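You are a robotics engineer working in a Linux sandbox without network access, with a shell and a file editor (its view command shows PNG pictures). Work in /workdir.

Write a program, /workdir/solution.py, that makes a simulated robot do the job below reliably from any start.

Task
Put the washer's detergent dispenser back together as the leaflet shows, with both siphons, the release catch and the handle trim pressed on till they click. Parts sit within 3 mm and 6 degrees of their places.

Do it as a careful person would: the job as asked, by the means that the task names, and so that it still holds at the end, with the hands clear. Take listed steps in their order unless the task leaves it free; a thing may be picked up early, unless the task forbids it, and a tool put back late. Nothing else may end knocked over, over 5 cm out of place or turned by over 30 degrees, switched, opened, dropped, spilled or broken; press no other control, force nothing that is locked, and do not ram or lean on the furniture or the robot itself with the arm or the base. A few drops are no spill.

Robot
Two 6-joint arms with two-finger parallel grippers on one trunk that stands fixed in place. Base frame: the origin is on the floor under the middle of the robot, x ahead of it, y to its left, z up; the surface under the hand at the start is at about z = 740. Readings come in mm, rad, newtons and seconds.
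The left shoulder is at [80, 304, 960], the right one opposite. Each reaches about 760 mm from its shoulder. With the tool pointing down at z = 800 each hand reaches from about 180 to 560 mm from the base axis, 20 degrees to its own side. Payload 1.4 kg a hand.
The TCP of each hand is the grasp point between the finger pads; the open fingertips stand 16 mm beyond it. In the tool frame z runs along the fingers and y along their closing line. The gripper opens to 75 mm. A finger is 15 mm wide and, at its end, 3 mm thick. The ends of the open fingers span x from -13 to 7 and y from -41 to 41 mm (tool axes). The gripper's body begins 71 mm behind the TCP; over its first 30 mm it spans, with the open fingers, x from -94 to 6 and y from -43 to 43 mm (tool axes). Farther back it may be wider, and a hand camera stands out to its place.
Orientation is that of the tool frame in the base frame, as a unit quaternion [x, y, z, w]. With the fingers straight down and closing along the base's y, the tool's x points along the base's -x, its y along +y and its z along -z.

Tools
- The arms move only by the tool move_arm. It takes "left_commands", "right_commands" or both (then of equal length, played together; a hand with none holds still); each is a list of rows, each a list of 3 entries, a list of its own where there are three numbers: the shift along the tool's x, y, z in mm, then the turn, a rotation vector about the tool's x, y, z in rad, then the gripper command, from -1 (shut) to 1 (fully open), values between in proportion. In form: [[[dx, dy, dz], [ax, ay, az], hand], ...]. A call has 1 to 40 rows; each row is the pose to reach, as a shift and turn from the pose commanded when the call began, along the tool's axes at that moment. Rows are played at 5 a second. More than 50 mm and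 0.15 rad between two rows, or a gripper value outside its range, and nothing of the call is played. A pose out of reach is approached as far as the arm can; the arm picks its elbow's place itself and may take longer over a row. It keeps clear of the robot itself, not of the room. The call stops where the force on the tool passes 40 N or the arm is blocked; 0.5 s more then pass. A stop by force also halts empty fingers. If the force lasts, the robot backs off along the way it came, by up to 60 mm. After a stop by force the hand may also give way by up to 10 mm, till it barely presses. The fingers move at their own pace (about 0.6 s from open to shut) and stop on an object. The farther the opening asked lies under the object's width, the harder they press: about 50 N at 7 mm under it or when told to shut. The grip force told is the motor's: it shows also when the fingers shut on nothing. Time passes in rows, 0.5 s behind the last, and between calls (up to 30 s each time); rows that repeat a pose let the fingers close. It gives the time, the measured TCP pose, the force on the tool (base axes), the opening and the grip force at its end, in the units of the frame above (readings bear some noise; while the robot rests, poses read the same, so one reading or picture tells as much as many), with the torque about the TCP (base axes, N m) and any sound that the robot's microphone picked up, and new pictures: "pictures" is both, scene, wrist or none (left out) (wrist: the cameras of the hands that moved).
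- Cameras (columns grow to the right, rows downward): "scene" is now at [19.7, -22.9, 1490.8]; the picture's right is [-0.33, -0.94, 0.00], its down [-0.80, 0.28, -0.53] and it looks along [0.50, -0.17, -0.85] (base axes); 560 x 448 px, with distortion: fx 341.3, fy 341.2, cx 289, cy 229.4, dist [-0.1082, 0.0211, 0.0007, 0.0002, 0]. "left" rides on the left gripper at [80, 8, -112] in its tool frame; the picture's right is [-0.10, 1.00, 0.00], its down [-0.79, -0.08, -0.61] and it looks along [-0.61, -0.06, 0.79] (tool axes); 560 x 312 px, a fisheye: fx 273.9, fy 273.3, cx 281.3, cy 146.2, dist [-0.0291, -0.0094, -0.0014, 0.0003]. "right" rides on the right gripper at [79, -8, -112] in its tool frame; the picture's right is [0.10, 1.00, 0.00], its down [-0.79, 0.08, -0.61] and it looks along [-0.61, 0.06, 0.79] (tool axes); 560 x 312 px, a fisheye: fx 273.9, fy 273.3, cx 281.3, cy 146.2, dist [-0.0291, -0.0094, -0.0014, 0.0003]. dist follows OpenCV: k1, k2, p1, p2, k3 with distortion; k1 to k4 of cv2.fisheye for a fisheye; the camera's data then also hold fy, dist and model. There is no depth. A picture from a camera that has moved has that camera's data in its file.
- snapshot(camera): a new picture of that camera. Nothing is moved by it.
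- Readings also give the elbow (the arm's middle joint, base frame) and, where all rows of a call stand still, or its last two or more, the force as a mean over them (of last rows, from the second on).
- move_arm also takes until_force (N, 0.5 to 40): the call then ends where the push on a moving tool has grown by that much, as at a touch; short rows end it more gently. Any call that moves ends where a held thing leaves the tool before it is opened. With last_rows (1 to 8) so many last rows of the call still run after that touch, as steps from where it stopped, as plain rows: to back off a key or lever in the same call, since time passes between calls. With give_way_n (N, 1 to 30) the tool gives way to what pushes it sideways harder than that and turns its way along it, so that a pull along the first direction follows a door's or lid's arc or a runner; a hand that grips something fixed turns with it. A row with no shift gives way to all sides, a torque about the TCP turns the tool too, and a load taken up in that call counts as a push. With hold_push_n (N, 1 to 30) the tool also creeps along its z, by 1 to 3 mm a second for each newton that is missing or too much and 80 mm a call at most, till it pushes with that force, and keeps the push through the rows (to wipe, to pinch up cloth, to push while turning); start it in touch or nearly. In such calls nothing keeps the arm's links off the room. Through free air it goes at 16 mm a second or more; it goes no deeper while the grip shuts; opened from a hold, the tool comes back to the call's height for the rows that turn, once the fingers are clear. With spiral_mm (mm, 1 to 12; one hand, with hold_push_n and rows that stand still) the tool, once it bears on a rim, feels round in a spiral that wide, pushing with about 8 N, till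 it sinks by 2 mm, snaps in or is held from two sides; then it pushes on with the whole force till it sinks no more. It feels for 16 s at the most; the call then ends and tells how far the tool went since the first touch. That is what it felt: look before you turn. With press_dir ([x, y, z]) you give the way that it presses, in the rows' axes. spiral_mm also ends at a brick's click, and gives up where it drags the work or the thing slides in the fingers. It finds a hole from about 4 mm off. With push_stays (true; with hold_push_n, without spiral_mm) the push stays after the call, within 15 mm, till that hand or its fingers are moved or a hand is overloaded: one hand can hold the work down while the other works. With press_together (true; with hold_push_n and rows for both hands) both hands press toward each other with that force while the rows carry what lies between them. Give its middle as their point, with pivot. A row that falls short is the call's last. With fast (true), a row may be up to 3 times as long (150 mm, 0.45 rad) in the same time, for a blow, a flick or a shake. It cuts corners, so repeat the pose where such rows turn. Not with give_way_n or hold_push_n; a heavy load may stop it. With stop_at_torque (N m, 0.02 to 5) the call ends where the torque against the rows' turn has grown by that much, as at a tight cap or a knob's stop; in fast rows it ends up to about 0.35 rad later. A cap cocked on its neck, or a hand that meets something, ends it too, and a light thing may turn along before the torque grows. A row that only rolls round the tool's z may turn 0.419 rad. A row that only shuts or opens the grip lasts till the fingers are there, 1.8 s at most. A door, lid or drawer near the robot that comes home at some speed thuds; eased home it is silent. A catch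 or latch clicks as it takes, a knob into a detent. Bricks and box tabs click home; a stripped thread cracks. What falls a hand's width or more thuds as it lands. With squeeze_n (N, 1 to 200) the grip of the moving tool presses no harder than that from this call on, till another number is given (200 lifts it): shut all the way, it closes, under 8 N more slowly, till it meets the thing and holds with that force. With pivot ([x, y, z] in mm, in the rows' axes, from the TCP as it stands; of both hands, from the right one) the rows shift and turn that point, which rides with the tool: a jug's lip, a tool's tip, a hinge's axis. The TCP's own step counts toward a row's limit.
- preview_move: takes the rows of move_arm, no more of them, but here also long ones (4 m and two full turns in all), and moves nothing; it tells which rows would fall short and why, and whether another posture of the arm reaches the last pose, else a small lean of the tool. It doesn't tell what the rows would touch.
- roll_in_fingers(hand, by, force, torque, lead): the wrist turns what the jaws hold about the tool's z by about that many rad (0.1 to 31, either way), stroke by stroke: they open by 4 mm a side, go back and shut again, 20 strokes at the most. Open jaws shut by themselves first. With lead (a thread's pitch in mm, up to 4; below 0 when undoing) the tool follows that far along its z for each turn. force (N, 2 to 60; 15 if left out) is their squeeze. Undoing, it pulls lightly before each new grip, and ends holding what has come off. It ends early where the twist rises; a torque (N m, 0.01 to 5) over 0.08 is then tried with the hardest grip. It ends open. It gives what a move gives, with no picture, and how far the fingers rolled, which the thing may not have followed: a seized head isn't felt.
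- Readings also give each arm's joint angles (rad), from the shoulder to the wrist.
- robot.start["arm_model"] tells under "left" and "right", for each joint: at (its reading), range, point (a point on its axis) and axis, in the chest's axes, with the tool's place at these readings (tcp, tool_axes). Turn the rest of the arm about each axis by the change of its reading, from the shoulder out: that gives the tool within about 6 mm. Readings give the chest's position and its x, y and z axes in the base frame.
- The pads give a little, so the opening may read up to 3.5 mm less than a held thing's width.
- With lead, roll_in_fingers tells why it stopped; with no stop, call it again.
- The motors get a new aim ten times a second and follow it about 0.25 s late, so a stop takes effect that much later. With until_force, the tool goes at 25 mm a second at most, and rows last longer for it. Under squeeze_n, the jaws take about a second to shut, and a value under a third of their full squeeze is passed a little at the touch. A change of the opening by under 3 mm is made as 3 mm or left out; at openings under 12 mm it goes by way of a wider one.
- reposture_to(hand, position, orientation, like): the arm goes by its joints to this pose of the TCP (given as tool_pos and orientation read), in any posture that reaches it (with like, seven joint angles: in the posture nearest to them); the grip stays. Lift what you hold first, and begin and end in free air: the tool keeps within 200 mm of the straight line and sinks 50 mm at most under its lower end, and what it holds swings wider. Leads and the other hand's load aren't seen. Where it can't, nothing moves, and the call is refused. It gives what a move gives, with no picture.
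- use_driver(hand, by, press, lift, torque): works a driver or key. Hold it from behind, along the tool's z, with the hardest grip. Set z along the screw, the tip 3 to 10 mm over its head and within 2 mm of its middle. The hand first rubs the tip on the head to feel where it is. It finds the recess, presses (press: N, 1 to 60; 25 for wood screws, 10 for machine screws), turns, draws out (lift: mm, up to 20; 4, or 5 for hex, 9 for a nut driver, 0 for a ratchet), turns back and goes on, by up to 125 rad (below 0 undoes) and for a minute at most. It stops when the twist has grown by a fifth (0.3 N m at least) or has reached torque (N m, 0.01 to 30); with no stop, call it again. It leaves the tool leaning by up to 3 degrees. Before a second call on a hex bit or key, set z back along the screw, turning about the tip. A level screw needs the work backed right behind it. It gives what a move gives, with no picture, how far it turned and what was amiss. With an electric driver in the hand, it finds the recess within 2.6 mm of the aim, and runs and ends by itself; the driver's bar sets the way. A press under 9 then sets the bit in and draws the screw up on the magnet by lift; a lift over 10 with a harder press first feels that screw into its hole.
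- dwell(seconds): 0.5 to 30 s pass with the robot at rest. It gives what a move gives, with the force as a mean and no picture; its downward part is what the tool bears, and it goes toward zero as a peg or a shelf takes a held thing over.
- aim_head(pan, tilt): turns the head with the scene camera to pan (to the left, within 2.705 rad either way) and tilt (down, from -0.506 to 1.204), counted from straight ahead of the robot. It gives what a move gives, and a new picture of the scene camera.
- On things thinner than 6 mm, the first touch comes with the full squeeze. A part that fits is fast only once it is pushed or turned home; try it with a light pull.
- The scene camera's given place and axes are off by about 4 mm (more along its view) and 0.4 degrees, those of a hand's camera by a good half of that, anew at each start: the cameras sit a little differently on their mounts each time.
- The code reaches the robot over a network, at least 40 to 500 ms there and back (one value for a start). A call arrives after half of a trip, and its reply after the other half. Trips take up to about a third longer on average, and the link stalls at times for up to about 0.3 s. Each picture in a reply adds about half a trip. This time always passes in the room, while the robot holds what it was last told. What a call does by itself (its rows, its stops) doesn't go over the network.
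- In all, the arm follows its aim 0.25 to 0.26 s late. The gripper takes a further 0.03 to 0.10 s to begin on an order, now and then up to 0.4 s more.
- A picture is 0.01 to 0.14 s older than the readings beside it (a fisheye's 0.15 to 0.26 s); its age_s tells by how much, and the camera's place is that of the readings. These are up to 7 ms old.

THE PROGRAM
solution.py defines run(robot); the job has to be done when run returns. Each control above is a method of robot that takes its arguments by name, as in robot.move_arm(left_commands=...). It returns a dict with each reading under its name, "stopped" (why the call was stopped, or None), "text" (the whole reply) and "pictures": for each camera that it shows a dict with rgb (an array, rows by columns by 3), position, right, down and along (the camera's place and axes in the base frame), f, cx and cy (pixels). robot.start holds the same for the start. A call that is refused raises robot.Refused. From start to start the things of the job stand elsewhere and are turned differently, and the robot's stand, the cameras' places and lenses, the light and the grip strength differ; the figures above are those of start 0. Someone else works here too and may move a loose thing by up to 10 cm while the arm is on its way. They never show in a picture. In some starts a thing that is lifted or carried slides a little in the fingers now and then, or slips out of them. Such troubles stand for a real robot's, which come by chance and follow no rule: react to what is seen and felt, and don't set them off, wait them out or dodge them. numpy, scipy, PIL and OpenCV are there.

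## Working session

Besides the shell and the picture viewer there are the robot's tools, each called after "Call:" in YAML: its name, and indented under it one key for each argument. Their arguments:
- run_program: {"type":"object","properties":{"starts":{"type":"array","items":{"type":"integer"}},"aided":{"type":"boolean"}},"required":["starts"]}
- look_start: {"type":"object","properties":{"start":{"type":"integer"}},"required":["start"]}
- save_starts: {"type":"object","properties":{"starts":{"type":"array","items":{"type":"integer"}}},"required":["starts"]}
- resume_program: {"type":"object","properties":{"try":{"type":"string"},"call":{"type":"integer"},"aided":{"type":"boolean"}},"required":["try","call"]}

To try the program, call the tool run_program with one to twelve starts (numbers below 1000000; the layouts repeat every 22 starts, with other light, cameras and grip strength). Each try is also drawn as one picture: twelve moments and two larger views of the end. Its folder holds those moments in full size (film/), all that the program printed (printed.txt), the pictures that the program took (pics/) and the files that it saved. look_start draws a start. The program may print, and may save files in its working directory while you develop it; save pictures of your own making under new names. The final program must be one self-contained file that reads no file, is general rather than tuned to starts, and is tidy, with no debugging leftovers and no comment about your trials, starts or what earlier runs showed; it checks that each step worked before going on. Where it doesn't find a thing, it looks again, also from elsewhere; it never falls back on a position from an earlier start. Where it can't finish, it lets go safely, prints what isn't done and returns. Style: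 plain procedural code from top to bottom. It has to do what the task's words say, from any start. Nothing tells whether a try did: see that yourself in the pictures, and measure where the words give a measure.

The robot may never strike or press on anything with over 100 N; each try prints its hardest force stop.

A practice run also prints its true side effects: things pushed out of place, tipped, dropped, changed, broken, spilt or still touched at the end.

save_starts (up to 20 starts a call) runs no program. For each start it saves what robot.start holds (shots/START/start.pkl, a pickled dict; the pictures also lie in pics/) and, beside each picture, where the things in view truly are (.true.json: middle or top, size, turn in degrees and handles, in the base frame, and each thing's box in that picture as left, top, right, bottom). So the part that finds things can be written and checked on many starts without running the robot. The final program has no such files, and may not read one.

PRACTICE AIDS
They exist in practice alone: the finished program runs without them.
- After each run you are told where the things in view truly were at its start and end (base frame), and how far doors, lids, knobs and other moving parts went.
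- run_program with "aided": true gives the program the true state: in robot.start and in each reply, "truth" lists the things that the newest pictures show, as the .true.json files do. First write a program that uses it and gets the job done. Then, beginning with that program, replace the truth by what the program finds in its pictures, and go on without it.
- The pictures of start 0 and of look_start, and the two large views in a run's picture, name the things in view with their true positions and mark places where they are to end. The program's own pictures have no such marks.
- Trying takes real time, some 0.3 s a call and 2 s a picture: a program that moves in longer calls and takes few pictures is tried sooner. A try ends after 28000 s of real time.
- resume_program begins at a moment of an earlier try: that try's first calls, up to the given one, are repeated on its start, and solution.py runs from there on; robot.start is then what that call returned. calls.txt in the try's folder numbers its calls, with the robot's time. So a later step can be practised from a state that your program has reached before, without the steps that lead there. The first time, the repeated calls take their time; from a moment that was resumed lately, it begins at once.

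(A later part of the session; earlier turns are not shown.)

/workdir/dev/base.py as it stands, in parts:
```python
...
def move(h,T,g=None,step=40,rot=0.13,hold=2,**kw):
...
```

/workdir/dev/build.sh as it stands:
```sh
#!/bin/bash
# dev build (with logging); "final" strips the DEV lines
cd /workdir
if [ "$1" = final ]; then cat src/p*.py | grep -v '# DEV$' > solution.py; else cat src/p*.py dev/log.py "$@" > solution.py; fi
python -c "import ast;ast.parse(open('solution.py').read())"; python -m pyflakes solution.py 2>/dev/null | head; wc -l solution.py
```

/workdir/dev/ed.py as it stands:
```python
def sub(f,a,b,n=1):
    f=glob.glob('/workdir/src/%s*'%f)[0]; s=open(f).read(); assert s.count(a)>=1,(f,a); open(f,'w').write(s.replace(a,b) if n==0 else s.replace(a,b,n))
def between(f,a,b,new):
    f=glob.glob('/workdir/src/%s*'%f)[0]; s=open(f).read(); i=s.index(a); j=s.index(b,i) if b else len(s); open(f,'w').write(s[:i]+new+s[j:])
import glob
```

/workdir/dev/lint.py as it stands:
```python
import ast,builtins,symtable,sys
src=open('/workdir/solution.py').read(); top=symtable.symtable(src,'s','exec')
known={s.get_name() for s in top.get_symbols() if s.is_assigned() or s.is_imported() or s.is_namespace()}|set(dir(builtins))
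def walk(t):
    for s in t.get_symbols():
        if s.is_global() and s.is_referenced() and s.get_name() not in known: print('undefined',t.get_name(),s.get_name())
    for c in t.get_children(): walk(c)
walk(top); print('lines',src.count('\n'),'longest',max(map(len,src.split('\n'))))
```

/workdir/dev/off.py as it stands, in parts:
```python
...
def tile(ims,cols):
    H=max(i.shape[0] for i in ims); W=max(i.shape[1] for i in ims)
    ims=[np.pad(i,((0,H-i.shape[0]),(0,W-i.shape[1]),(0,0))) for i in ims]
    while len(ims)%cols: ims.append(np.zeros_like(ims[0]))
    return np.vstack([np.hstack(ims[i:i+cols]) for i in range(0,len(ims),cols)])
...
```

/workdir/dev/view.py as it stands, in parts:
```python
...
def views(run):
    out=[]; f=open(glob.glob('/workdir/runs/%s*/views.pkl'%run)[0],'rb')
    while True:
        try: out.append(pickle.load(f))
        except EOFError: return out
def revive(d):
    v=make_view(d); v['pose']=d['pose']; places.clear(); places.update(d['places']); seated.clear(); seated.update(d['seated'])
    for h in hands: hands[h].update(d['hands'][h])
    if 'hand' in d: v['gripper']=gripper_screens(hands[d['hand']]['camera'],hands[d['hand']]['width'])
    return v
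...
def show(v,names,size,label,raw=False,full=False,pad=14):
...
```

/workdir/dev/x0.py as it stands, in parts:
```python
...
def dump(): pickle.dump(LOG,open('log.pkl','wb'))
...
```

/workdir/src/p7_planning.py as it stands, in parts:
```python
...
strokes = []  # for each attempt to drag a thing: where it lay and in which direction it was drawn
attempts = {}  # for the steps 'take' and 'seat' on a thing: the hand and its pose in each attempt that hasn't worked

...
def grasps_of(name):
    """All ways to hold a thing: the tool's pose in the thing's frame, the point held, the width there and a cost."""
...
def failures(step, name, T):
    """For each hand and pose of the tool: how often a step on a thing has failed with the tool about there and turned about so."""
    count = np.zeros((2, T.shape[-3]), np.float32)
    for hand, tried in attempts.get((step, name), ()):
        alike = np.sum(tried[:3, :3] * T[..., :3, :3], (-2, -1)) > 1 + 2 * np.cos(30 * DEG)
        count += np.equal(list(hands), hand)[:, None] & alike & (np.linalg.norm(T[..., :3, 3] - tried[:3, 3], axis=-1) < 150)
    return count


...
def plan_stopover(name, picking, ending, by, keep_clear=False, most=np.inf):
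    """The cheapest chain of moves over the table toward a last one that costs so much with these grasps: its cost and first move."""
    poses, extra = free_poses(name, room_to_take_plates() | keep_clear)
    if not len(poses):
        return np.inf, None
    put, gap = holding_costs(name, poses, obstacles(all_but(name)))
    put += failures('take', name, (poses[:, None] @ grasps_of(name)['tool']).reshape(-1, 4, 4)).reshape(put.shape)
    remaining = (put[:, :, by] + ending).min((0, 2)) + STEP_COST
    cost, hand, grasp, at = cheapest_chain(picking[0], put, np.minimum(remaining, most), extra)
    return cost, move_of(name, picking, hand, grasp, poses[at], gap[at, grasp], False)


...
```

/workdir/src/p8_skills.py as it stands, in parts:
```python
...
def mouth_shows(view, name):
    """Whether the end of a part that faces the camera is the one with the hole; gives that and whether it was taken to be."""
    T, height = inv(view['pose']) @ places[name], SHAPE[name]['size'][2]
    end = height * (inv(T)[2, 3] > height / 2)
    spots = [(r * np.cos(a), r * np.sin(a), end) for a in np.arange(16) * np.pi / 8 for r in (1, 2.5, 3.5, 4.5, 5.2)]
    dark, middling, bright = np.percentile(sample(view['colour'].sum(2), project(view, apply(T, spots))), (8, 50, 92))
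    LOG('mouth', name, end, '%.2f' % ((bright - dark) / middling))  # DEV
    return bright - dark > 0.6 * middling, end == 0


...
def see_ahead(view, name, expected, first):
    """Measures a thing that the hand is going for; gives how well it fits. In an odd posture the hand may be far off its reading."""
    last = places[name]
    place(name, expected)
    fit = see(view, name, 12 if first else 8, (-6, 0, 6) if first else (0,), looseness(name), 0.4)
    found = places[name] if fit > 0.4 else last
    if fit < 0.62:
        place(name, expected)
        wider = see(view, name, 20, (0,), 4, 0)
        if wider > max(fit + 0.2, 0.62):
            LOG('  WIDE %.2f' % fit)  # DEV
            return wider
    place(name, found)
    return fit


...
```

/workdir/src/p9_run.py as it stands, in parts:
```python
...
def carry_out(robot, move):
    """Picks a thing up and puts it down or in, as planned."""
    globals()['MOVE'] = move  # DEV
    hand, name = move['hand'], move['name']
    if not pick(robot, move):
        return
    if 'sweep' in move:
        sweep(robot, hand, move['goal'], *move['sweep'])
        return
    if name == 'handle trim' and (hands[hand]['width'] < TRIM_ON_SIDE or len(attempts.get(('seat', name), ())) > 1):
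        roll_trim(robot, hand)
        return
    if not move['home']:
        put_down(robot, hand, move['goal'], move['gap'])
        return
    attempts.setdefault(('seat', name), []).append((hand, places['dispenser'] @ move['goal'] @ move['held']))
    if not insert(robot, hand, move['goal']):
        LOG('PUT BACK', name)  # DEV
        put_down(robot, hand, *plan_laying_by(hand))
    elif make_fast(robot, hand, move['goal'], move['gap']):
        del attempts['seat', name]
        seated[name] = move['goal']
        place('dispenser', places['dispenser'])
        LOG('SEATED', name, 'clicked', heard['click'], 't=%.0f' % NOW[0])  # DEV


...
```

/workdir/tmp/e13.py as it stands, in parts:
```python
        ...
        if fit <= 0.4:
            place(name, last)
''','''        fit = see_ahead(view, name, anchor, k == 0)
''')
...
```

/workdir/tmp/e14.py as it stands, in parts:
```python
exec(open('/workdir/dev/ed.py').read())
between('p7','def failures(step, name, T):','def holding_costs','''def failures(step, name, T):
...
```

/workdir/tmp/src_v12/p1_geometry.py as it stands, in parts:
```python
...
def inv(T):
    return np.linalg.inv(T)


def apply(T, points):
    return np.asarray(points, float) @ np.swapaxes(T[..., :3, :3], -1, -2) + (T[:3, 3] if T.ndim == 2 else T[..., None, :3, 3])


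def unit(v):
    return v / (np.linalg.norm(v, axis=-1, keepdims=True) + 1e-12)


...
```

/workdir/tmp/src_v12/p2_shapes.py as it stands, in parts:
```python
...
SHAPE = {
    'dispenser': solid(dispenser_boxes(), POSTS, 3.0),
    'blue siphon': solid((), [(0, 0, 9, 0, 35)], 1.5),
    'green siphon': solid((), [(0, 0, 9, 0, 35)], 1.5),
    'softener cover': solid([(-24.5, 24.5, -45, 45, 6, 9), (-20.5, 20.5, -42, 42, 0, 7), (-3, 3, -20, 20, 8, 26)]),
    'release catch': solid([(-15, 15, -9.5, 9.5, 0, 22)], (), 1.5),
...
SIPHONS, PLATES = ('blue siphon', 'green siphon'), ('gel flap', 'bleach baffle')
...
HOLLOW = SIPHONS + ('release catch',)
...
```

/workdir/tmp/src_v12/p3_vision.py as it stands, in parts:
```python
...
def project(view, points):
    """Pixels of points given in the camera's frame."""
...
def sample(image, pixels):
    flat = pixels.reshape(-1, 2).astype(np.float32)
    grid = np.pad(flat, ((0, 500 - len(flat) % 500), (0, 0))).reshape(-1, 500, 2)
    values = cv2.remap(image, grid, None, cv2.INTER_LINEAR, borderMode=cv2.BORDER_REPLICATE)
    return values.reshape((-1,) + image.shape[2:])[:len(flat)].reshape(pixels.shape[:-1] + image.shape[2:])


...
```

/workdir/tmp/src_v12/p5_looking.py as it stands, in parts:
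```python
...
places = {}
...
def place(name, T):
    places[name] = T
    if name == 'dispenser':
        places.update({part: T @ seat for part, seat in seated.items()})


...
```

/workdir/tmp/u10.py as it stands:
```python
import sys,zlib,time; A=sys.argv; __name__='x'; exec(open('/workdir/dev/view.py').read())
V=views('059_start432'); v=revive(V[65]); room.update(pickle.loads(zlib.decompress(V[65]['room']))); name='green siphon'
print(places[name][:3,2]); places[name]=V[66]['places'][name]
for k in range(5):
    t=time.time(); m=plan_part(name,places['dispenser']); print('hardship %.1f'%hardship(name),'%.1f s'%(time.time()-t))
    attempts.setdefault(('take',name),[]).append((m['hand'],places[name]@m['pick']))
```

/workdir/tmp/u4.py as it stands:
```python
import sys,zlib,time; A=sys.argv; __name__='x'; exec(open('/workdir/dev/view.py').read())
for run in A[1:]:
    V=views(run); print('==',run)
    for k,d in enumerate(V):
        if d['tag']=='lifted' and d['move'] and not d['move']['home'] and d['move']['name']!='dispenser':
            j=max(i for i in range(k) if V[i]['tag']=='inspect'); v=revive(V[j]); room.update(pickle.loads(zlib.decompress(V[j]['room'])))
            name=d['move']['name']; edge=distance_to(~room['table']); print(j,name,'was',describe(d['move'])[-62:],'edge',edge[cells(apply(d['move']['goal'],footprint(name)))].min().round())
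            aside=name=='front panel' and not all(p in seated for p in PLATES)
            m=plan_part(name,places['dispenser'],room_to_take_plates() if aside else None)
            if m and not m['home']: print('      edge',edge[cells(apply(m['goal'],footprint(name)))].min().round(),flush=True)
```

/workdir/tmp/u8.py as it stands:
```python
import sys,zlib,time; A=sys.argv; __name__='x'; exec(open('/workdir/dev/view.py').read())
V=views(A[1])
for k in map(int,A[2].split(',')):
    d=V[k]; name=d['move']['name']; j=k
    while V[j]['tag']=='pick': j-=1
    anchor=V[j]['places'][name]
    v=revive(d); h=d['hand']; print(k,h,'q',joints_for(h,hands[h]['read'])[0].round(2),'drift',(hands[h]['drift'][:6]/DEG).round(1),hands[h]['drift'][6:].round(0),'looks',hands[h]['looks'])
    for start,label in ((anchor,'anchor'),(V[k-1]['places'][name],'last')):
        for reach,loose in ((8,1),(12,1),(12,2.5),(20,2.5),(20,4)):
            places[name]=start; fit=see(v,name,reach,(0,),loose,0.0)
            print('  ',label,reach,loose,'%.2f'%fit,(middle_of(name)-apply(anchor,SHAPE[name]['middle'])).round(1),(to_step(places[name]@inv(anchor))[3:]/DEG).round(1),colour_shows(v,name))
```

```bash
cd /workdir && python - <<'EOF'
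import glob,re,numpy as np,collections
vals=collections.defaultdict(list)
for f in glob.glob('runs/0[345]*_start*/printed.txt'):
    if int(f[5:8])<38: continue
    for m in re.finditer(r'mouth (\w+ \w+) [\d.]+ ([\d.]+)',open(f).read()): vals[m[1]].append((float(m[2]),f[5:17]))
for n,v in vals.items():
    a=np.array([x for x,_ in v]); print(n,len(a),np.histogram(a,[0,.2,.3,.4,.5,.6,.7,.8,.9,1,1.2,9])[0],[(x,f) for x,f in v if .45<x<.8])
# number of plans per part
cnt=collections.Counter()
for f in glob.glob('runs/0[345]*_start*/printed.txt'):
    if f[5:8] not in('038','039','046','052','058','059'): continue
    for n,c in collections.Counter(re.findall(r'plan (?!rake|drag)(\w+ \w+) [\d.]+',open(f).read())).items():
        cnt[c]+=1
        if c>=6: print(f[5:17],n,c)
print(sorted(cnt.items()))
EOF
python tmp/u8.py 061_start432 2,3 2>&1 | tail -24
```

```text
blue siphon 221 [102  41   4   2   0   0   3   6   8  15  40] [(0.72, '058_start402'), (0.47, '039_start336'), (0.73, '046_start359'), (0.76, '046_start361')]
green siphon 249 [105  62  21   7   3   2   0   0   0   5  44] [(0.46, '059_start435'), (0.62, '052_start391'), (0.47, '046_start369'), (0.59, '039_start336'), (0.51, '039_start347'), (0.49, '046_start359'), (0.53, '046_start363'), (0.62, '046_start361')]
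release catch 218 [190  17   1   1   0   2   0   1   0   2   4] [(0.63, '045_start344'), (0.63, '039_start344')]
038_start311 front panel 6
039_start330 bleach baffle 7
059_start432 green siphon 48
039_start347 gel flap 13
046_start359 blue siphon 7
039_start344 release catch 6
[(1, 293), (2, 163), (3, 81), (4, 14), (5, 5), (6, 2), (7, 2), (13, 1), (48, 1)]
2 right q [ 0.21  0.37  2.76 -0.7   1.32 -0.19] drift [ 0.3 -1.8 -1.3 -5.   1.3  0.2] [-33.  -0. -12.] looks 5
   anchor 8 1 0.01 [ 1.2 -1.9  0.2] [-0.   0.   2.5] False
   anchor 12 1 0.01 [ 2.1 -1.9 -0.1] [ 0.  -0.   2.6] False
   anchor 12 2.5 0.68 [  0.7   0.5 -11.7] [ 0.1 -0.2  2.2] False
   anchor 20 2.5 0.65 [  0.7   0.4 -11.7] [ 0.1 -0.1  2. ] False
   anchor 20 4 0.76 [  5.4   3.3 -13.5] [-0.7  1.2  2.6] True
   last 8 1 0.60 [-5.  -4.3 -8.8] [ 0.1 -0.2 -1.7] False
   last 12 1 0.59 [-5.  -4.3 -8.8] [ 0.1 -0.2 -1.8] False
   last 12 2.5 0.47 [ -8.2  -4.6 -15.7] [-0.1  0.3 -2.9] False
   last 20 2.5 0.63 [ -0.3  -0.1 -11.4] [ 0.1 -0.1  1.8] False
   last 20 4 0.79 [  4.7   2.9 -13.2] [-0.6  1.2  2.6] True
3 right q [ 0.26  0.55  2.7  -0.83  1.4  -0.12] drift [ 0.3 -1.8 -1.3 -5.   1.3  0.2] [-33.  -0. -12.] looks 5
   anchor 8 1 0.00 [0. 0. 0.] [ 0.  0. -0.] False
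   anchor 12 1 0.00 [0. 0. 0.] [ 0.  0. -0.] False
   anchor 12 2.5 0.00 [0. 0. 0.] [ 0.  0. -0.] False
   anchor 20 2.5 0.00 [0. 0. 0.] [ 0.  0. -0.] False
   anchor 20 4 0.08 [-5.2 -1.5 -8. ] [ 0.2 -0.3 -0.1] False
   last 8 1 0.47 [  7.8   3.1 -14.1] [ 0.3 -0.5 -4.2] False
   last 12 1 0.47 [  7.7   3.1 -14.1] [ 0.3 -0.5 -4.2] False
   last 12 2.5 0.48 [  8.9   3.8 -14.4] [ 0.3 -0.5 -3.8] False
   last 20 2.5 0.48 [  9.    3.8 -14.4] [ 0.3 -0.5 -3.8] False
   last 20 4 0.49 [ 10.    4.4 -14.5] [ 0.3 -0.5 -3.8] False
```

```bash
cd /workdir && cat > tmp/u11.py <<'EOF'
import sys,re; A=sys.argv; __name__='x'; exec(open('/workdir/dev/view.py').read())
ims=[]
for f in sorted(glob.glob('/workdir/runs/0[345]*_start*/printed.txt')):
    run=f.split('/')[-2]
    if int(run[:3])<38: continue
    hits=[m for m in re.finditer(r'#(\d+) mouth (\w+ \w+) [\d.]+ ([\d.]+)',open(f).read()) if .45<float(m[3])<.86]
    if hits:
        V=views(run)
        for m in hits:
            v=revive(V[int(m[1])]); ims.append(show(v,[m[2]],150,'%s %s %s'%(run[-3:],m[1],m[3]),True,False,8))
cv2.imwrite('/workdir/tmp/v.png',tile(ims,7)); print(len(ims))
EOF
python tmp/u11.py
```

```text
20
```

View /workdir/tmp/v.png

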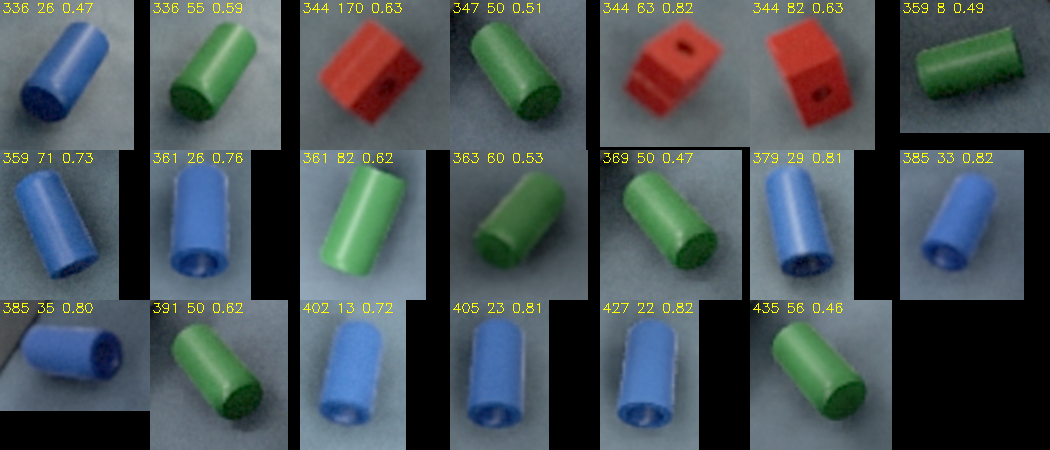

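```bash
cd /workdir && sed -n 1,30p src/p3_vision.py && cat > tmp/u12.py <<'EOF'
import sys,re; A=sys.argv; __name__='x'; exec(open('/workdir/dev/view.py').read())
closed={('336','26'),('336','55'),('347','50'),('363','60'),('369','50'),('391','50'),('435','56')}
rows=[]
for f in sorted(glob.glob('/workdir/runs/0[345]*_start*/printed.txt')):
    run=f.split('/')[-2]
    if int(run[:3])<38: continue
    hits=list(re.finditer(r'#(\d+) mouth (\w+ \w+) [\d.]+ ([\d.]+)',open(f).read()))
    if not hits: continue
    try: V=views(run)
    except Exception: continue
    for m in hits[:12]:
        d=V[int(m[1])]; name=m[2]; v=revive(d)
        T, height = inv(v['pose']) @ places[name], SHAPE[name]['size'][2]
        end = height * (inv(T)[2, 3] > height / 2)
        spots = [(r * np.cos(a), r * np.sin(a), end) for a in np.arange(16) * np.pi / 8 for r in (1, 2.5, 3.5, 4.5, 5.2)]
        px=project(v,apply(T,spots)); out=[]
        rgb=v['rgb'].astype(np.float32)
        for im in (v['colour'].sum(2),cv2.GaussianBlur(v['colour'].sum(2),(0,0),0.8),v['colour'].max(2),cv2.GaussianBlur(v['colour'].max(2),(0,0),0.7),cv2.GaussianBlur(v['colour'].max(2),(0,0),1.0)):
            a,b,c=np.percentile(sample(im,px),(8,50,92)); out.append((c-a)/b)
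        facing=abs(unit(apply(T,(0,0,end)))@T[:3,2])
        rows.append((run[-3:],m[1],name,float(m[3])>0.6 and (run[-3:],m[1]) not in closed,facing,out))
pickle.dump(rows,open('/workdir/tmp/mouth.pkl','wb'))
for n in ('blue siphon','green siphon','release catch'):
    for k in range(5):
        h=sorted((round(float(r[5][k]),2),r[0],r[1]) for r in rows if r[2]==n and r[3] and r[4]>.3); c=sorted((round(float(r[5][k]),2),r[0],r[1]) for r in rows if r[2]==n and not r[3] and r[4]>.3)
        print(n[:5],k,'closed top',[x[0] for x in c[-4:]],'open low',[x[0] for x in h[:5]],len(c),len(h))
print([(r[0],r[1],r[2][:5],round(r[4],2)) for r in rows if r[4]<.35])
EOF
python tmp/u12.py
```

```text
# ---------------------------------------------------------------- pictures

BLOOM = 0.4  # pixels by which glare and blur may widen or narrow an outline all round
SHRINK = 0.6  # mm by which gloss and rounded edges may make a thing look smaller or larger


def project(view, points):
    """Pixels of points given in the camera's frame."""
    k, x, y, z = view['dist'], points[..., 0], points[..., 1], points[..., 2]
    if view['model'] == 'fisheye':
        r = np.hypot(x, y) + 1e-9
        t = np.minimum(np.arctan2(r, z), 1.5)
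        scale = t * (1 + t ** 2 * (k[0] + t ** 2 * (k[1] + t ** 2 * (k[2] + t ** 2 * k[3])))) / r
        a, b = x * scale, y * scale
    else:
        x, y = np.clip(x / np.maximum(z, 1), -2, 2), np.clip(y / np.maximum(z, 1), -2, 2)
        r = x * x + y * y
        scale = 1 + r * (k[0] + r * (k[1] + r * k[4]))
        a = x * scale + 2 * k[2] * x * y + k[3] * (r + 2 * x * x)
        b = y * scale + 2 * k[3] * x * y + k[2] * (r + 2 * y * y)
    return np.stack([view['f'] * a + view['cx'], view['fy'] * b + view['cy']], -1)


def rays(view, pixels):
    """Directions in the camera's frame in which the pixels look."""
    matrix = np.array([[view['f'], 0, view['cx']], [0, view['fy'], view['cy']], [0, 0, 1]])
    undistort = cv2.fisheye.undistortPoints if view['model'] == 'fisheye' else cv2.undistortPoints
    flat = undistort(np.array(pixels, float).reshape(-1, 1, 2), matrix, np.array(view['dist'], float))[:, 0]
    return unit(np.c_[flat, np.ones(len(flat))]).reshape(np.shape(pixels)[:-1] + (3,))

blue  0 closed top [0.33, 0.33, 0.34, 0.47] open low [0.72, 0.76, 0.8, 0.81, 0.81] 146 71
blue  1 closed top [0.31, 0.32, 0.32, 0.38] open low [0.62, 0.65, 0.67, 0.68, 0.69] 146 71
blue  2 closed top [0.27, 0.3, 0.34, 0.92] open low [0.38, 0.42, 0.42, 0.42, 0.44] 146 71
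blue  3 closed top [0.29, 0.29, 0.31, 0.91] open low [0.35, 0.35, 0.36, 0.36, 0.37] 146 71
blue  4 closed top [0.3, 0.3, 0.34, 0.9] open low [0.3, 0.32, 0.33, 0.33, 0.34] 146 71
green 0 closed top [0.51, 0.53, 0.59, 0.62] open low [1.05, 1.09, 1.14, 1.15, 1.2] 155 48
green 1 closed top [0.41, 0.44, 0.46, 0.48] open low [0.91, 0.95, 0.98, 0.99, 1.01] 155 48
green 2 closed top [0.45, 0.45, 0.49, 0.54] open low [0.61, 0.64, 0.67, 0.69, 0.7] 155 48
green 3 closed top [0.43, 0.45, 0.48, 0.49] open low [0.54, 0.57, 0.59, 0.6, 0.63] 155 48
green 4 closed top [0.43, 0.43, 0.48, 0.48] open low [0.48, 0.51, 0.54, 0.55, 0.56] 155 48
relea 0 closed top [0.25, 0.27, 0.27, 0.37] open low [2.31] 152 1
relea 1 closed top [0.22, 0.25, 0.28, 0.36] open low [1.95] 152 1
relea 2 closed top [0.2, 0.21, 0.23, 0.37] open low [2.78] 152 1
relea 3 closed top [0.21, 0.22, 0.24, 0.38] open low [2.39] 152 1
relea 4 closed top [0.22, 0.24, 0.25, 0.38] open low [2.18] 152 1
[('338', '28', 'blue ', np.float64(0.19)), ('344', '15', 'relea', np.float64(0.29)), ('359', '8', 'green', np.float64(0.06)), ('359', '71', 'blue ', np.float64(0.25)), ('361', '82', 'green', np.float64(0.01)), ('363', '31', 'blue ', np.float64(0.03)), ('392', '6', 'blue ', np.float64(0.29)), ('430', '40', 'green', np.float64(0.23))]
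```

```bash
cd /workdir && grep -n "HOLLOW" src/*.py | cut -c1-170
```

```text
src/p2_shapes.py:125:HOLLOW = SIPHONS + ('release catch',)
src/p2_shapes.py:126:CLICKING = HOLLOW + ('handle trim',)
src/p7_planning.py:38:                for angle in np.arange(-180, 180, 10) if name in HOLLOW or closing[2] else np.arange(-130, 131, 10):
src/p8_skills.py:191:    along = np.abs(sight @ places[name][:3, 2 if name in HOLLOW else 1])
src/p8_skills.py:192:    if name in HOLLOW or name in PLATES:
src/p8_skills.py:193:        cost += (10 if name in HOLLOW else 6) * np.clip(0.6 - along, 0, 1)
src/p8_skills.py:211:        if name in HOLLOW:
```

```bash
cd /workdir && cat > tmp/e15.py <<'EOF'
exec(open('/workdir/dev/ed.py').read())
sub('p2','''HOLLOW = SIPHONS + ('release catch',)
CLICKING = HOLLOW + ('handle trim',)''','''HOLLOW = {'blue siphon': 0.6, 'green siphon': 0.8, 'release catch': 0.52}  # with the contrast that tells of the hole
CLICKING = (*HOLLOW, 'handle trim')''')
sub('p8','bright - dark > 0.6 * middling','bright - dark > HOLLOW[name] * middling')
sub('p8','''        place(name, expected)
        wider = see''','''        place(name, last)
        wider = see''')
sub('p7','''attempts = {}  # for the steps 'take' and 'seat' on a thing: the hand and its pose in each attempt that hasn't worked''',
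'''attempts = {}  # for the steps 'take', 'put' and 'seat' on a thing: the hand and its pose in each attempt that hasn't ended the job''')
sub('p7','''    put += failures('take', name, (poses[:, None] @ grasps_of(name)['tool']).reshape(-1, 4, 4)).reshape(put.shape)
''','''    tools = (poses[:, None] @ grasps_of(name)['tool']).reshape(-1, 4, 4)
    put += (failures('take', name, tools) + 0.5 * failures('put', name, tools)).reshape(put.shape)
''')
sub('p9','''    if not move['home']:
        put_down''','''    if not move['home']:
        attempts.setdefault(('put', name), []).append((hand, move['goal'] @ move['held']))
        put_down''')
sub('p7',"in each attempt that hasn't ended the job","in each attempt that isn't to be repeated")
sub('p7','''"""For each hand and pose of the tool: how often a step on a thing has failed with the tool about there and turned about so."""''',
'''"""For each hand and pose of the tool: how often a step on a thing was tried in vain with the tool about there and turned so."""''')
EOF
python tmp/e15.py && dev/build.sh && python dev/lint.py && python tmp/u10.py | tail -4 && python tmp/u4.py 058_start410 | cut -c1-170
```

```text
2371 solution.py
undefined calibrate VIEW
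undefined put_down VIEW
undefined square_up VIEW
undefined restore STATE
lines 2371 longest 259
plan green siphon 6.8 right w18+24 lean 49->-39 skew 0 roll -8->98 m 0.25 0.35 to [340.  90.] up [0. 0. 1.] yaw 30 gap 24
hardship 7.0 4.0 s
plan green siphon 7.1 right w18+24 lean 0->0 skew 0 roll -7->-41 m 0.93 0.89 to [ 349. -210.] up [1. 0. 0.] yaw 149 gap 24
hardship 9.0 4.2 s
== 058_start410
18 blue siphon was 9->-78 m 0.66 0.68 to [ 385. -198.] up [1. 0. 0.] yaw 0 gap 24 edge 187.0
plan blue siphon 6.5 right w18+24 lean 30->30 skew 0 roll 9->-75 m 0.66 0.75 to [349.  30.] up [1. 0. 0.] yaw 30 gap 24
      edge 145.0
29 blue siphon was 31->88 m 0.98 0.52 to [295.   0.] up [0. 0. 1.] yaw 149 gap 24 edge 105.0
plan blue siphon 4.6 left w18+24 lean 50->-39 skew 0 roll -31->88 m 0.98 0.52 to [295.   0.] up [0. 0. 1.] yaw 149 gap 24
      edge 105.0
50 green siphon was >-33 m 0.94 0.78 to [ 439. -120.] up [1. 0. 0.] yaw 149 gap 24 edge 223.0
plan green siphon 5.6 right w18+24 lean 0->0 skew 0 roll 21->-33 m 0.94 0.78 to [ 439. -120.] up [1. 0. 0.] yaw 149 gap 24
      edge 223.0
58 green siphon was -35->81 m 0.65 0.65 to [385.  -0.] up [0. 0. 1.] yaw 30 gap 24 edge 191.0
plan green siphon 4.4 right w18+24 lean 49->-39 skew 0 roll -35->81 m 0.65 0.65 to [385.  -0.] up [0. 0. 1.] yaw 30 gap 24
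      edge 191.0
78 softener cover was 8->-16 m 0.36 0.48 to [340.  45.] up [0. 0. 1.] yaw -60 gap 24 edge 122.0
plan softener cover 3.5 left w6+24 lean 50->50 skew 0 roll -8->-16 m 0.36 0.48 to [340.  45.] up [0. 0. 1.] yaw -60 gap 24
      edge 122.0
98 front panel was ->-16 m 0.46 0.44 to [391.   3.] up [0. 0. 1.] yaw -150 gap 24 edge 149.0
plan front panel 1.5 left w16+24 lean 0->0 skew 0 roll 91->10 m 0.46 0.46 to [388.   6.] up [0. 0. 1.] yaw -120 gap 24
      edge 118.0
107 front panel was 4->-2 m 0.59 0.33 to [700. -16.] up [0. 0. 1.] yaw -120 gap 24 edge 172.0
plan front panel 1.5 left w16+24 lean 0->0 skew 0 roll -16->10 m 0.41 0.46 to [388.   6.] up [0. 0. 1.] yaw -120 gap 24
      edge 118.0
125 release catch was -46->-37 m 0.47 0.91 to [340.  45.] up [0. 0. 1.] yaw 0 gap 24 edge 153.0
plan release catch 7.7 right w19+23 lean 51->49 skew 14 roll -46->-37 m 0.47 0.91 to [340.  45.] up [0. 0. 1.] yaw 0 gap 24
      edge 153.0
182 front panel was ->-13 m 0.60 0.32 to [346. 498.] up [0. 0. 1.] yaw -150 gap 24 edge 120.0
plan front panel 8.5 left w8+24 lean -30->60 skew 0 roll 88->38 m 0.52 0.71 to [392. -45.] up [0. 0. 1.] yaw 180 gap 24
      edge 185.0
```

```bash
cd /workdir && dev/build.sh && rm -rf tmp/src_v13 && cp -r src tmp/src_v13
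```

```text
2371 solution.py
```

Call:
run_program:
  starts: [442,443,445,446,447,450,453,454,455,457,459,460]

```text
start 442: the program ran to its end; ended at 883 s after 319 calls; force stops 0; side effects: none; picture: runs/062_start442/film.png
truly, at the start (base frame, mm): detergent dispenser middle [430.0, -264.0, 767.0], turned -92.0 degrees; gel flap middle [455.0, 29.0, 779.0], turned -84.0 degrees; bleach baffle middle [466.0, -71.0, 779.0], turned -84.0 degrees; softener cover middle [380.0, -391.0, 753.0], turned 95.0 degrees; front panel middle [656.0, 53.0, 776.0], turned -70.0 degrees; blue siphon middle [375.0, -112.0, 749.0], turned 23.0 degrees; green siphon middle [610.0, -553.0, 749.0], turned -177.0 degrees; release catch middle [429.0, -456.0, 751.0], turned -166.0 degrees; handle trim middle [381.0, -530.0, 747.0], turned 93.0 degrees
truly, at the end (base frame, mm): detergent dispenser middle [429.0, -264.0, 767.0], turned -92.0 degrees; gel flap middle [476.0, -222.0, 780.0], turned -92.0 degrees; bleach baffle middle [439.0, -320.0, 779.0], turned -92.0 degrees; softener cover middle [476.0, -277.0, 800.0], turned 88.0 degrees; front panel middle [332.0, -261.0, 778.0], turned -92.0 degrees; green siphon middle [483.0, -321.0, 768.0], turned -153.0 degrees; release catch middle [511.0, -223.0, 795.0], turned -93.0 degrees; handle trim middle [323.0, -261.0, 814.0], turned -92.0 degrees
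................................................................................................................................................................................................................................................................................................................................................................................................................................................................................................................................................................................................................................................................................................................................................................................................................................................................................................................................................................................................................................................................................................................................................................................................................................................................................................................................................................................................................................................................................................................................................................................................................................................................................................................................................................................................................................................................................................................................................................................................................................................................................................................................................................................................................................................................................................................................................................................................................................................................................................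...................................................................................................

start 443: the program ran to its end; ended at 991 s after 350 calls; force stops 0; side effects: none; picture: runs/062_start443/film.png
truly, at the start (base frame, mm): detergent dispenser middle [607.0, -45.0, 768.0], turned -87.0 degrees; gel flap middle [485.0, 254.0, 779.0], turned -103.0 degrees; bleach baffle middle [462.0, 156.0, 779.0], turned -103.0 degrees; softener cover middle [528.0, -300.0, 753.0], turned -162.0 degrees; front panel middle [556.0, 314.0, 781.0], turned 65.0 degrees; blue siphon middle [402.0, -3.0, 749.0], turned -168.0 degrees; green siphon middle [462.0, -192.0, 749.0], turned 49.0 degrees; release catch middle [391.0, -265.0, 751.0], turned -23.0 degrees; handle trim middle [699.0, -233.0, 747.0], turned -66.0 degrees; slotted rest middle [513.0, 196.0, 750.0], turned -103.0 degrees; drying mat middle [597.0, -45.0, 741.0], turned -87.0 degrees
truly, at the end (base frame, mm): detergent dispenser middle [374.0, 2.0, 765.0], turned -20.0 degrees; gel flap middle [349.0, 59.0, 776.0], turned 160.0 degrees; bleach baffle middle [431.0, -6.0, 776.0], turned -20.0 degrees; softener cover middle [402.0, 44.0, 797.0], turned -21.0 degrees; front panel middle [341.0, -90.0, 778.0], turned -20.0 degrees; blue siphon middle [403.0, 46.0, 765.0], turned -109.0 degrees; green siphon middle [446.0, 35.0, 765.0], turned -77.0 degrees; release catch middle [361.0, 93.0, 791.0], turned -21.0 degrees; handle trim middle [338.0, -97.0, 815.0], turned -21.0 degrees
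................................................................................................................................................................................................................................................................................................................................................................................................................................................................................................................................................................................................................................................................................................................................................................................................................................................................................................................................................................................................................................................................................................................................................................................................................................................................................................................................................................................................................................................................................................................................................................................................................................................................................................................................................................................................................................................................................................................................................................................................................................................................................................................................................................................................................................................................................................................................................................................................................................................................................................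...................................................................................................

start 445: the program ran to its end; ended at 920 s after 316 calls; force stops 0; side effects: none; picture: runs/062_start445/film.png
truly, at the start (base frame, mm): detergent dispenser middle [564.0, 111.0, 768.0], turned -89.0 degrees; gel flap middle [420.0, 458.0, 779.0], turned -101.0 degrees; bleach baffle middle [401.0, 360.0, 779.0], turned -101.0 degrees; softener cover middle [461.0, -171.0, 753.0], turned -9.0 degrees; front panel middle [555.0, 360.0, 781.0], turned -176.0 degrees; blue siphon middle [571.0, -73.0, 749.0], turned -57.0 degrees; green siphon middle [410.0, 42.0, 749.0], turned 95.0 degrees; release catch middle [493.0, -45.0, 751.0], turned 32.0 degrees; handle trim middle [665.0, -159.0, 747.0], turned 30.0 degrees; slotted rest middle [450.0, 401.0, 750.0], turned -101.0 degrees; drying mat middle [554.0, 111.0, 741.0], turned -89.0 degrees
truly, at the end (base frame, mm): detergent dispenser middle [369.0, 77.0, 767.0], turned -160.0 degrees; gel flap middle [425.0, 49.0, 779.0], turned -160.0 degrees; bleach baffle middle [321.0, 47.0, 777.0], turned -160.0 degrees; softener cover middle [375.0, 28.0, 799.0], turned 20.0 degrees; front panel middle [335.0, 169.0, 779.0], turned -160.0 degrees; green siphon middle [336.0, 6.0, 766.0], turned -121.0 degrees; release catch middle [438.0, 16.0, 794.0], turned 21.0 degrees; handle trim middle [332.0, 176.0, 816.0], turned -160.0 degrees; slotted rest middle [450.0, 401.0, 750.0], turned -101.0 degrees
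................................................................................................................................................................................................................................................................................................................................................................................................................................................................................................................................................................................................................................................................................................................................................................................................................................................................................................................................................................................................................................................................................................................................................................................................................................................................................................................................................................................................................................................................................................................................................................................................................................................................................................................................................................................................................................................................................................................................................................................................................................................................................................................................................................................................................................................................................................................................................................................................................................................................................................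...................................................................................................

start 446: the program ran to its end; ended at 1121 s after 378 calls; force stops 0; side effects: none; picture: runs/062_start446/film.png
truly, at the start (base frame, mm): detergent dispenser middle [353.0, -256.0, 767.0], turned -178.0 degrees; gel flap middle [483.0, 100.0, 779.0], turned -95.0 degrees; bleach baffle middle [475.0, 0.0, 779.0], turned -95.0 degrees; softener cover middle [619.0, -668.0, 753.0], turned -111.0 degrees; front panel middle [621.0, 105.0, 776.0], turned 125.0 degrees; blue siphon middle [538.0, -403.0, 749.0], turned -151.0 degrees; green siphon middle [465.0, -426.0, 749.0], turned 145.0 degrees; release catch middle [421.0, -555.0, 751.0], turned 116.0 degrees; handle trim middle [631.0, -319.0, 750.0], turned -90.0 degrees
truly, at the end (base frame, mm): detergent dispenser middle [370.0, -162.0, 767.0], turned -160.0 degrees; gel flap middle [427.0, -190.0, 780.0], turned 20.0 degrees; bleach baffle middle [322.0, -192.0, 778.0], turned -161.0 degrees; softener cover middle [375.0, -211.0, 799.0], turned -161.0 degrees; front panel middle [337.0, -70.0, 780.0], turned -160.0 degrees; green siphon middle [337.0, -233.0, 766.0], turned -148.0 degrees; release catch middle [438.0, -223.0, 795.0], turned -160.0 degrees; handle trim middle [334.0, -63.0, 816.0], turned -160.0 degrees
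................................................................................................................................................................................................................................................................................................................................................................................................................................................................................................................................................................................................................................................................................................................................................................................................................................................................................................................................................................................................................................................................................................................................................................................................................................................................................................................................................................................................................................................................................................................................................................................................................................................................................................................................................................................................................................................................................................................................................................................................................................................................................................................................................................................................................................................................................................................................................................................................................................................................................................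...................................................................................................

start 447: the program ran to its end; ended at 1155 s after 360 calls; force stops 0; side effects: none; picture: runs/062_start447/film.png
truly, at the start (base frame, mm): detergent dispenser middle [580.0, 100.0, 768.0], turned -90.0 degrees; gel flap middle [535.0, 427.0, 779.0], turned -104.0 degrees; bleach baffle middle [512.0, 329.0, 779.0], turned -104.0 degrees; softener cover middle [607.0, -80.0, 753.0], turned -105.0 degrees; front panel middle [344.0, 288.0, 776.0], turned 71.0 degrees; blue siphon middle [380.0, 10.0, 749.0], turned 17.0 degrees; green siphon middle [364.0, 78.0, 749.0], turned -30.0 degrees; release catch middle [409.0, 139.0, 751.0], turned -176.0 degrees; handle trim middle [669.0, -241.0, 747.0], turned -66.0 degrees; slotted rest middle [562.0, 369.0, 750.0], turned -104.0 degrees; drying mat middle [570.0, 100.0, 741.0], turned -90.0 degrees
truly, at the end (base frame, mm): detergent dispenser middle [455.0, 161.0, 768.0], turned -26.0 degrees; gel flap middle [434.0, 221.0, 779.0], turned 155.0 degrees; bleach baffle middle [510.0, 148.0, 781.0], turned 154.0 degrees; softener cover middle [485.0, 200.0, 801.0], turned -25.0 degrees; front panel middle [413.0, 73.0, 780.0], turned -26.0 degrees; blue siphon middle [488.0, 203.0, 768.0], turned -100.0 degrees; green siphon middle [529.0, 188.0, 770.0], turned 131.0 degrees; release catch middle [450.0, 253.0, 794.0], turned 155.0 degrees; handle trim middle [409.0, 67.0, 816.0], turned -25.0 degrees
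................................................................................................................................................................................................................................................................................................................................................................................................................................................................................................................................................................................................................................................................................................................................................................................................................................................................................................................................................................................................................................................................................................................................................................................................................................................................................................................................................................................................................................................................................................................................................................................................................................................................................................................................................................................................................................................................................................................................................................................................................................................................................................................................................................................................................................................................................................................................................................................................................................................................................................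...................................................................................................

start 450: the program ran to its end; ended at 1047 s after 362 calls; force stops 0; side effects: none; picture: runs/062_start450/film.png
truly, at the start (base frame, mm): detergent dispenser middle [574.0, 35.0, 768.0], turned -88.0 degrees; gel flap middle [366.0, 364.0, 779.0], turned -85.0 degrees; bleach baffle middle [375.0, 264.0, 779.0], turned -85.0 degrees; softener cover middle [636.0, -295.0, 753.0], turned -39.0 degrees; front panel middle [456.0, 322.0, 782.0], turned -85.0 degrees; blue siphon middle [369.0, 13.0, 749.0], turned 77.0 degrees; green siphon middle [570.0, -105.0, 749.0], turned 170.0 degrees; release catch middle [505.0, -180.0, 751.0], turned -142.0 degrees; handle trim middle [350.0, -197.0, 747.0], turned -43.0 degrees; slotted rest middle [410.0, 318.0, 750.0], turned -85.0 degrees; drying mat middle [564.0, 34.0, 741.0], turned -88.0 degrees
truly, at the end (base frame, mm): detergent dispenser middle [353.0, 72.0, 765.0], turned -172.0 degrees; gel flap middle [403.0, 33.0, 776.0], turned 8.0 degrees; bleach baffle middle [300.0, 52.0, 776.0], turned -172.0 degrees; softener cover middle [348.0, 21.0, 797.0], turned 7.0 degrees; front panel middle [339.0, 168.0, 778.0], turned -172.0 degrees; green siphon middle [306.0, 9.0, 765.0], turned -134.0 degrees; release catch middle [408.0, -3.0, 791.0], turned 8.0 degrees; handle trim middle [338.0, 176.0, 815.0], turned -172.0 degrees; slotted rest middle [410.0, 318.0, 750.0], turned -85.0 degrees
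................................................................................................................................................................................................................................................................................................................................................................................................................................................................................................................................................................................................................................................................................................................................................................................................................................................................................................................................................................................................................................................................................................................................................................................................................................................................................................................................................................................................................................................................................................................................................................................................................................................................................................................................................................................................................................................................................................................................................................................................................................................................................................................................................................................................................................................................................................................................................................................................................................................................................................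...................................................................................................

start 453: the program ran to its end; ended at 1005 s after 352 calls; force stops 0; side effects: none; picture: runs/062_start453/film.png
truly, at the start (base frame, mm): detergent dispenser middle [596.0, -6.0, 768.0], turned -94.0 degrees; gel flap middle [527.0, 332.0, 779.0], turned -106.0 degrees; bleach baffle middle [499.0, 236.0, 779.0], turned -106.0 degrees; softener cover middle [631.0, -357.0, 753.0], turned -173.0 degrees; front panel middle [394.0, 241.0, 779.0], turned 20.0 degrees; blue siphon middle [382.0, -48.0, 749.0], turned -155.0 degrees; green siphon middle [448.0, -259.0, 749.0], turned 47.0 degrees; release catch middle [694.0, -168.0, 751.0], turned -152.0 degrees; handle trim middle [342.0, -97.0, 747.0], turned -11.0 degrees; slotted rest middle [551.0, 272.0, 750.0], turned -106.0 degrees; drying mat middle [586.0, -6.0, 741.0], turned -94.0 degrees
truly, at the end (base frame, mm): detergent dispenser middle [397.0, 42.0, 767.0], turned -179.0 degrees; gel flap middle [442.0, -3.0, 779.0], turned -179.0 degrees; bleach baffle middle [342.0, 29.0, 777.0], turned 1.0 degrees; softener cover middle [386.0, -7.0, 798.0], turned -179.0 degrees; front panel middle [396.0, 140.0, 780.0], turned -179.0 degrees; green siphon middle [343.0, -15.0, 765.0], turned 153.0 degrees; release catch middle [442.0, -39.0, 794.0], turned -180.0 degrees; handle trim middle [395.0, 147.0, 816.0], turned 0.0 degrees
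................................................................................................................................................................................................................................................................................................................................................................................................................................................................................................................................................................................................................................................................................................................................................................................................................................................................................................................................................................................................................................................................................................................................................................................................................................................................................................................................................................................................................................................................................................................................................................................................................................................................................................................................................................................................................................................................................................................................................................................................................................................................................................................................................................................................................................................................................................................................................................................................................................................................................................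...................................................................................................

start 454: the program ran to its end; ended at 3250 s after 552 calls; force stops 0; side effects: none; picture: runs/062_start454/film.png
truly, at the start (base frame, mm): detergent dispenser middle [542.0, 242.0, 768.0], turned -88.0 degrees; gel flap middle [528.0, 570.0, 779.0], turned -124.0 degrees; bleach baffle middle [472.0, 487.0, 779.0], turned -124.0 degrees; softener cover middle [654.0, 10.0, 753.0], turned 53.0 degrees; front panel middle [307.0, 285.0, 776.0], turned -81.0 degrees; blue siphon middle [549.0, -13.0, 749.0], turned -159.0 degrees; green siphon middle [337.0, -99.0, 749.0], turned 13.0 degrees; release catch middle [711.0, -89.0, 751.0], turned 67.0 degrees; handle trim middle [477.0, 64.0, 747.0], turned 134.0 degrees; drying mat middle [532.0, 242.0, 741.0], turned -88.0 degrees; slotted rest middle [533.0, 506.0, 750.0], turned -124.0 degrees
truly, at the end (base frame, mm): detergent dispenser middle [397.0, -4.0, 773.0], turned 179.0 degrees; gel flap middle [528.0, 570.0, 779.0], turned -124.0 degrees; bleach baffle middle [472.0, 487.0, 779.0], turned -124.0 degrees; softener cover middle [384.0, -55.0, 802.0], turned 180.0 degrees; front panel middle [307.0, 285.0, 776.0], turned -81.0 degrees; green siphon middle [342.0, -59.0, 767.0], turned -78.0 degrees; release catch middle [249.0, 453.0, 751.0], turned 180.0 degrees; handle trim middle [478.0, 64.0, 747.0], turned 134.0 degrees; slotted rest middle [533.0, 506.0, 750.0], turned -124.0 degrees
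................................................................................................................................................................................................................................................................................................................................................................................................................................................................................................................................................................................................................................................................................................................................................................................................................................................................................................................................................................................................................................................................................................................................................................................................................................................................................................................................................................................................................................................................................................................................................................................................................................................................................................................................................................................................................................................................................................................................................................................................................................................................................................................................................................................................................................................................................................................................................................................................................................................................................................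...................................................................................................

start 455: the program ran to its end; ended at 999 s after 356 calls; force stops 0; side effects: none; picture: runs/062_start455/film.png
truly, at the start (base frame, mm): detergent dispenser middle [557.0, -8.0, 768.0], turned -94.0 degrees; gel flap middle [480.0, 361.0, 779.0], turned -112.0 degrees; bleach baffle middle [442.0, 268.0, 779.0], turned -112.0 degrees; softener cover middle [566.0, -413.0, 753.0], turned -58.0 degrees; front panel middle [566.0, 216.0, 781.0], turned 162.0 degrees; blue siphon middle [373.0, -158.0, 749.0], turned 33.0 degrees; green siphon middle [462.0, -312.0, 749.0], turned -51.0 degrees; release catch middle [712.0, -226.0, 751.0], turned -63.0 degrees; handle trim middle [504.0, -228.0, 747.0], turned -22.0 degrees; slotted rest middle [498.0, 299.0, 750.0], turned -112.0 degrees; drying mat middle [547.0, -8.0, 741.0], turned -94.0 degrees
truly, at the end (base frame, mm): detergent dispenser middle [374.0, -1.0, 767.0], turned -161.0 degrees; gel flap middle [430.0, -29.0, 779.0], turned -161.0 degrees; bleach baffle middle [325.0, -31.0, 778.0], turned -161.0 degrees; softener cover middle [379.0, -51.0, 799.0], turned 19.0 degrees; front panel middle [342.0, 92.0, 779.0], turned -161.0 degrees; green siphon middle [340.0, -72.0, 766.0], turned -11.0 degrees; release catch middle [442.0, -62.0, 794.0], turned 20.0 degrees; handle trim middle [339.0, 98.0, 816.0], turned 20.0 degrees; slotted rest middle [497.0, 300.0, 750.0], turned -112.0 degrees
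................................................................................................................................................................................................................................................................................................................................................................................................................................................................................................................................................................................................................................................................................................................................................................................................................................................................................................................................................................................................................................................................................................................................................................................................................................................................................................................................................................................................................................................................................................................................................................................................................................................................................................................................................................................................................................................................................................................................................................................................................................................................................................................................................................................................................................................................................................................................................................................................................................................................................................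...................................................................................................

start 457: the program ran to its end; ended at 1215 s after 402 calls; force stops 0; side effects: none; picture: runs/062_start457/film.png
truly, at the start (base frame, mm): detergent dispenser middle [622.0, -127.0, 768.0], turned -135.0 degrees; gel flap middle [763.0, 135.0, 779.0], turned -133.0 degrees; bleach baffle middle [695.0, 61.0, 779.0], turned -133.0 degrees; softener cover middle [279.0, -374.0, 753.0], turned -45.0 degrees; front panel middle [552.0, 166.0, 776.0], turned 8.0 degrees; blue siphon middle [519.0, -378.0, 749.0], turned 135.0 degrees; green siphon middle [494.0, -279.0, 749.0], turned 87.0 degrees; release catch middle [283.0, -290.0, 751.0], turned -31.0 degrees; handle trim middle [424.0, 6.0, 747.0], turned 13.0 degrees; drying mat middle [615.0, -120.0, 741.0], turned -135.0 degrees
truly, at the end (base frame, mm): detergent dispenser middle [404.0, -159.0, 767.0], turned -161.0 degrees; gel flap middle [460.0, -188.0, 779.0], turned -161.0 degrees; bleach baffle middle [356.0, -188.0, 777.0], turned -161.0 degrees; softener cover middle [409.0, -208.0, 798.0], turned -161.0 degrees; front panel middle [373.0, -67.0, 780.0], turned -161.0 degrees; blue siphon middle [411.0, -212.0, 766.0], turned 34.0 degrees; green siphon middle [371.0, -230.0, 765.0], turned -5.0 degrees; release catch middle [472.0, -221.0, 794.0], turned 20.0 degrees; handle trim middle [370.0, -60.0, 816.0], turned 19.0 degrees
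................................................................................................................................................................................................................................................................................................................................................................................................................................................................................................................................................................................................................................................................................................................................................................................................................................................................................................................................................................................................................................................................................................................................................................................................................................................................................................................................................................................................................................................................................................................................................................................................................................................................................................................................................................................................................................................................................................................................................................................................................................................................................................................................................................................................................................................................................................................................................................................................................................................................................................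...................................................................................................

start 459: the program ran to its end; ended at 1597 s after 570 calls; force stops 0; side effects: none; picture: runs/062_start459/film.png
truly, at the start (base frame, mm): detergent dispenser middle [562.0, 73.0, 768.0], turned -93.0 degrees; gel flap middle [441.0, 411.0, 779.0], turned -105.0 degrees; bleach baffle middle [415.0, 314.0, 779.0], turned -105.0 degrees; softener cover middle [659.0, -216.0, 753.0], turned 72.0 degrees; front panel middle [490.0, 304.0, 782.0], turned 106.0 degrees; blue siphon middle [365.0, 202.0, 749.0], turned -162.0 degrees; green siphon middle [495.0, -242.0, 749.0], turned -5.0 degrees; release catch middle [297.0, -119.0, 751.0], turned -105.0 degrees; handle trim middle [506.0, -133.0, 747.0], turned -143.0 degrees; slotted rest middle [467.0, 352.0, 750.0], turned -105.0 degrees; drying mat middle [552.0, 74.0, 741.0], turned -93.0 degrees
truly, at the end (base frame, mm): detergent dispenser middle [399.0, 1.0, 767.0], turned -137.0 degrees; gel flap middle [462.0, -3.0, 780.0], turned 43.0 degrees; bleach baffle middle [366.0, -46.0, 778.0], turned -137.0 degrees; softener cover middle [423.0, -42.0, 800.0], turned 43.0 degrees; front panel middle [333.0, 73.0, 779.0], turned -137.0 degrees; green siphon middle [397.0, -78.0, 767.0], turned -171.0 degrees; release catch middle [486.0, -28.0, 795.0], turned 44.0 degrees; handle trim middle [327.0, 78.0, 815.0], turned 42.0 degrees; slotted rest middle [466.0, 352.0, 750.0], turned -105.0 degrees
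................................................................................................................................................................................................................................................................................................................................................................................................................................................................................................................................................................................................................................................................................................................................................................................................................................................................................................................................................................................................................................................................................................................................................................................................................................................................................................................................................................................................................................................................................................................................................................................................................................................................................................................................................................................................................................................................................................................................................................................................................................................................................................................................................................................................................................................................................................................................................................................................................................................................................................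...................................................................................................

start 460: the program ran to its end; ended at 1049 s after 359 calls; force stops 0; side effects: none; picture: runs/062_start460/film.png
truly, at the start (base frame, mm): detergent dispenser middle [583.0, -83.0, 768.0], turned -92.0 degrees; gel flap middle [349.0, 283.0, 779.0], turned -124.0 degrees; bleach baffle middle [293.0, 200.0, 779.0], turned -124.0 degrees; softener cover middle [544.0, -487.0, 753.0], turned 74.0 degrees; front panel middle [456.0, 195.0, 781.0], turned 142.0 degrees; blue siphon middle [412.0, -377.0, 749.0], turned 130.0 degrees; green siphon middle [549.0, -273.0, 749.0], turned -107.0 degrees; release catch middle [490.0, -258.0, 751.0], turned -123.0 degrees; handle trim middle [318.0, -135.0, 747.0], turned 27.0 degrees; slotted rest middle [354.0, 220.0, 750.0], turned -124.0 degrees; drying mat middle [573.0, -82.0, 741.0], turned -92.0 degrees
truly, at the end (base frame, mm): detergent dispenser middle [372.0, -41.0, 767.0], turned -160.0 degrees; gel flap middle [429.0, -68.0, 779.0], turned 20.0 degrees; bleach baffle middle [324.0, -72.0, 777.0], turned -160.0 degrees; softener cover middle [378.0, -91.0, 799.0], turned -160.0 degrees; front panel middle [338.0, 50.0, 779.0], turned -160.0 degrees; green siphon middle [340.0, -113.0, 766.0], turned -132.0 degrees; release catch middle [441.0, -102.0, 794.0], turned 21.0 degrees; handle trim middle [335.0, 57.0, 816.0], turned 20.0 degrees; slotted rest middle [354.0, 220.0, 750.0], turned -124.0 degrees
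................................................................................................................................................................................................................................................................................................................................................................................................................................................................................................................................................................................................................................................................................................................................................................................................................................................................................................................................................................................................................................................................................................................................................................................................................................................................................................................................................................................................................................................................................................................................................................................................................................................................................................................................................................................................................................................................................................................................................................................................................................................................................................................................................................................................................................................................................................................................................................................................................................................................................................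...................................................................................................
```

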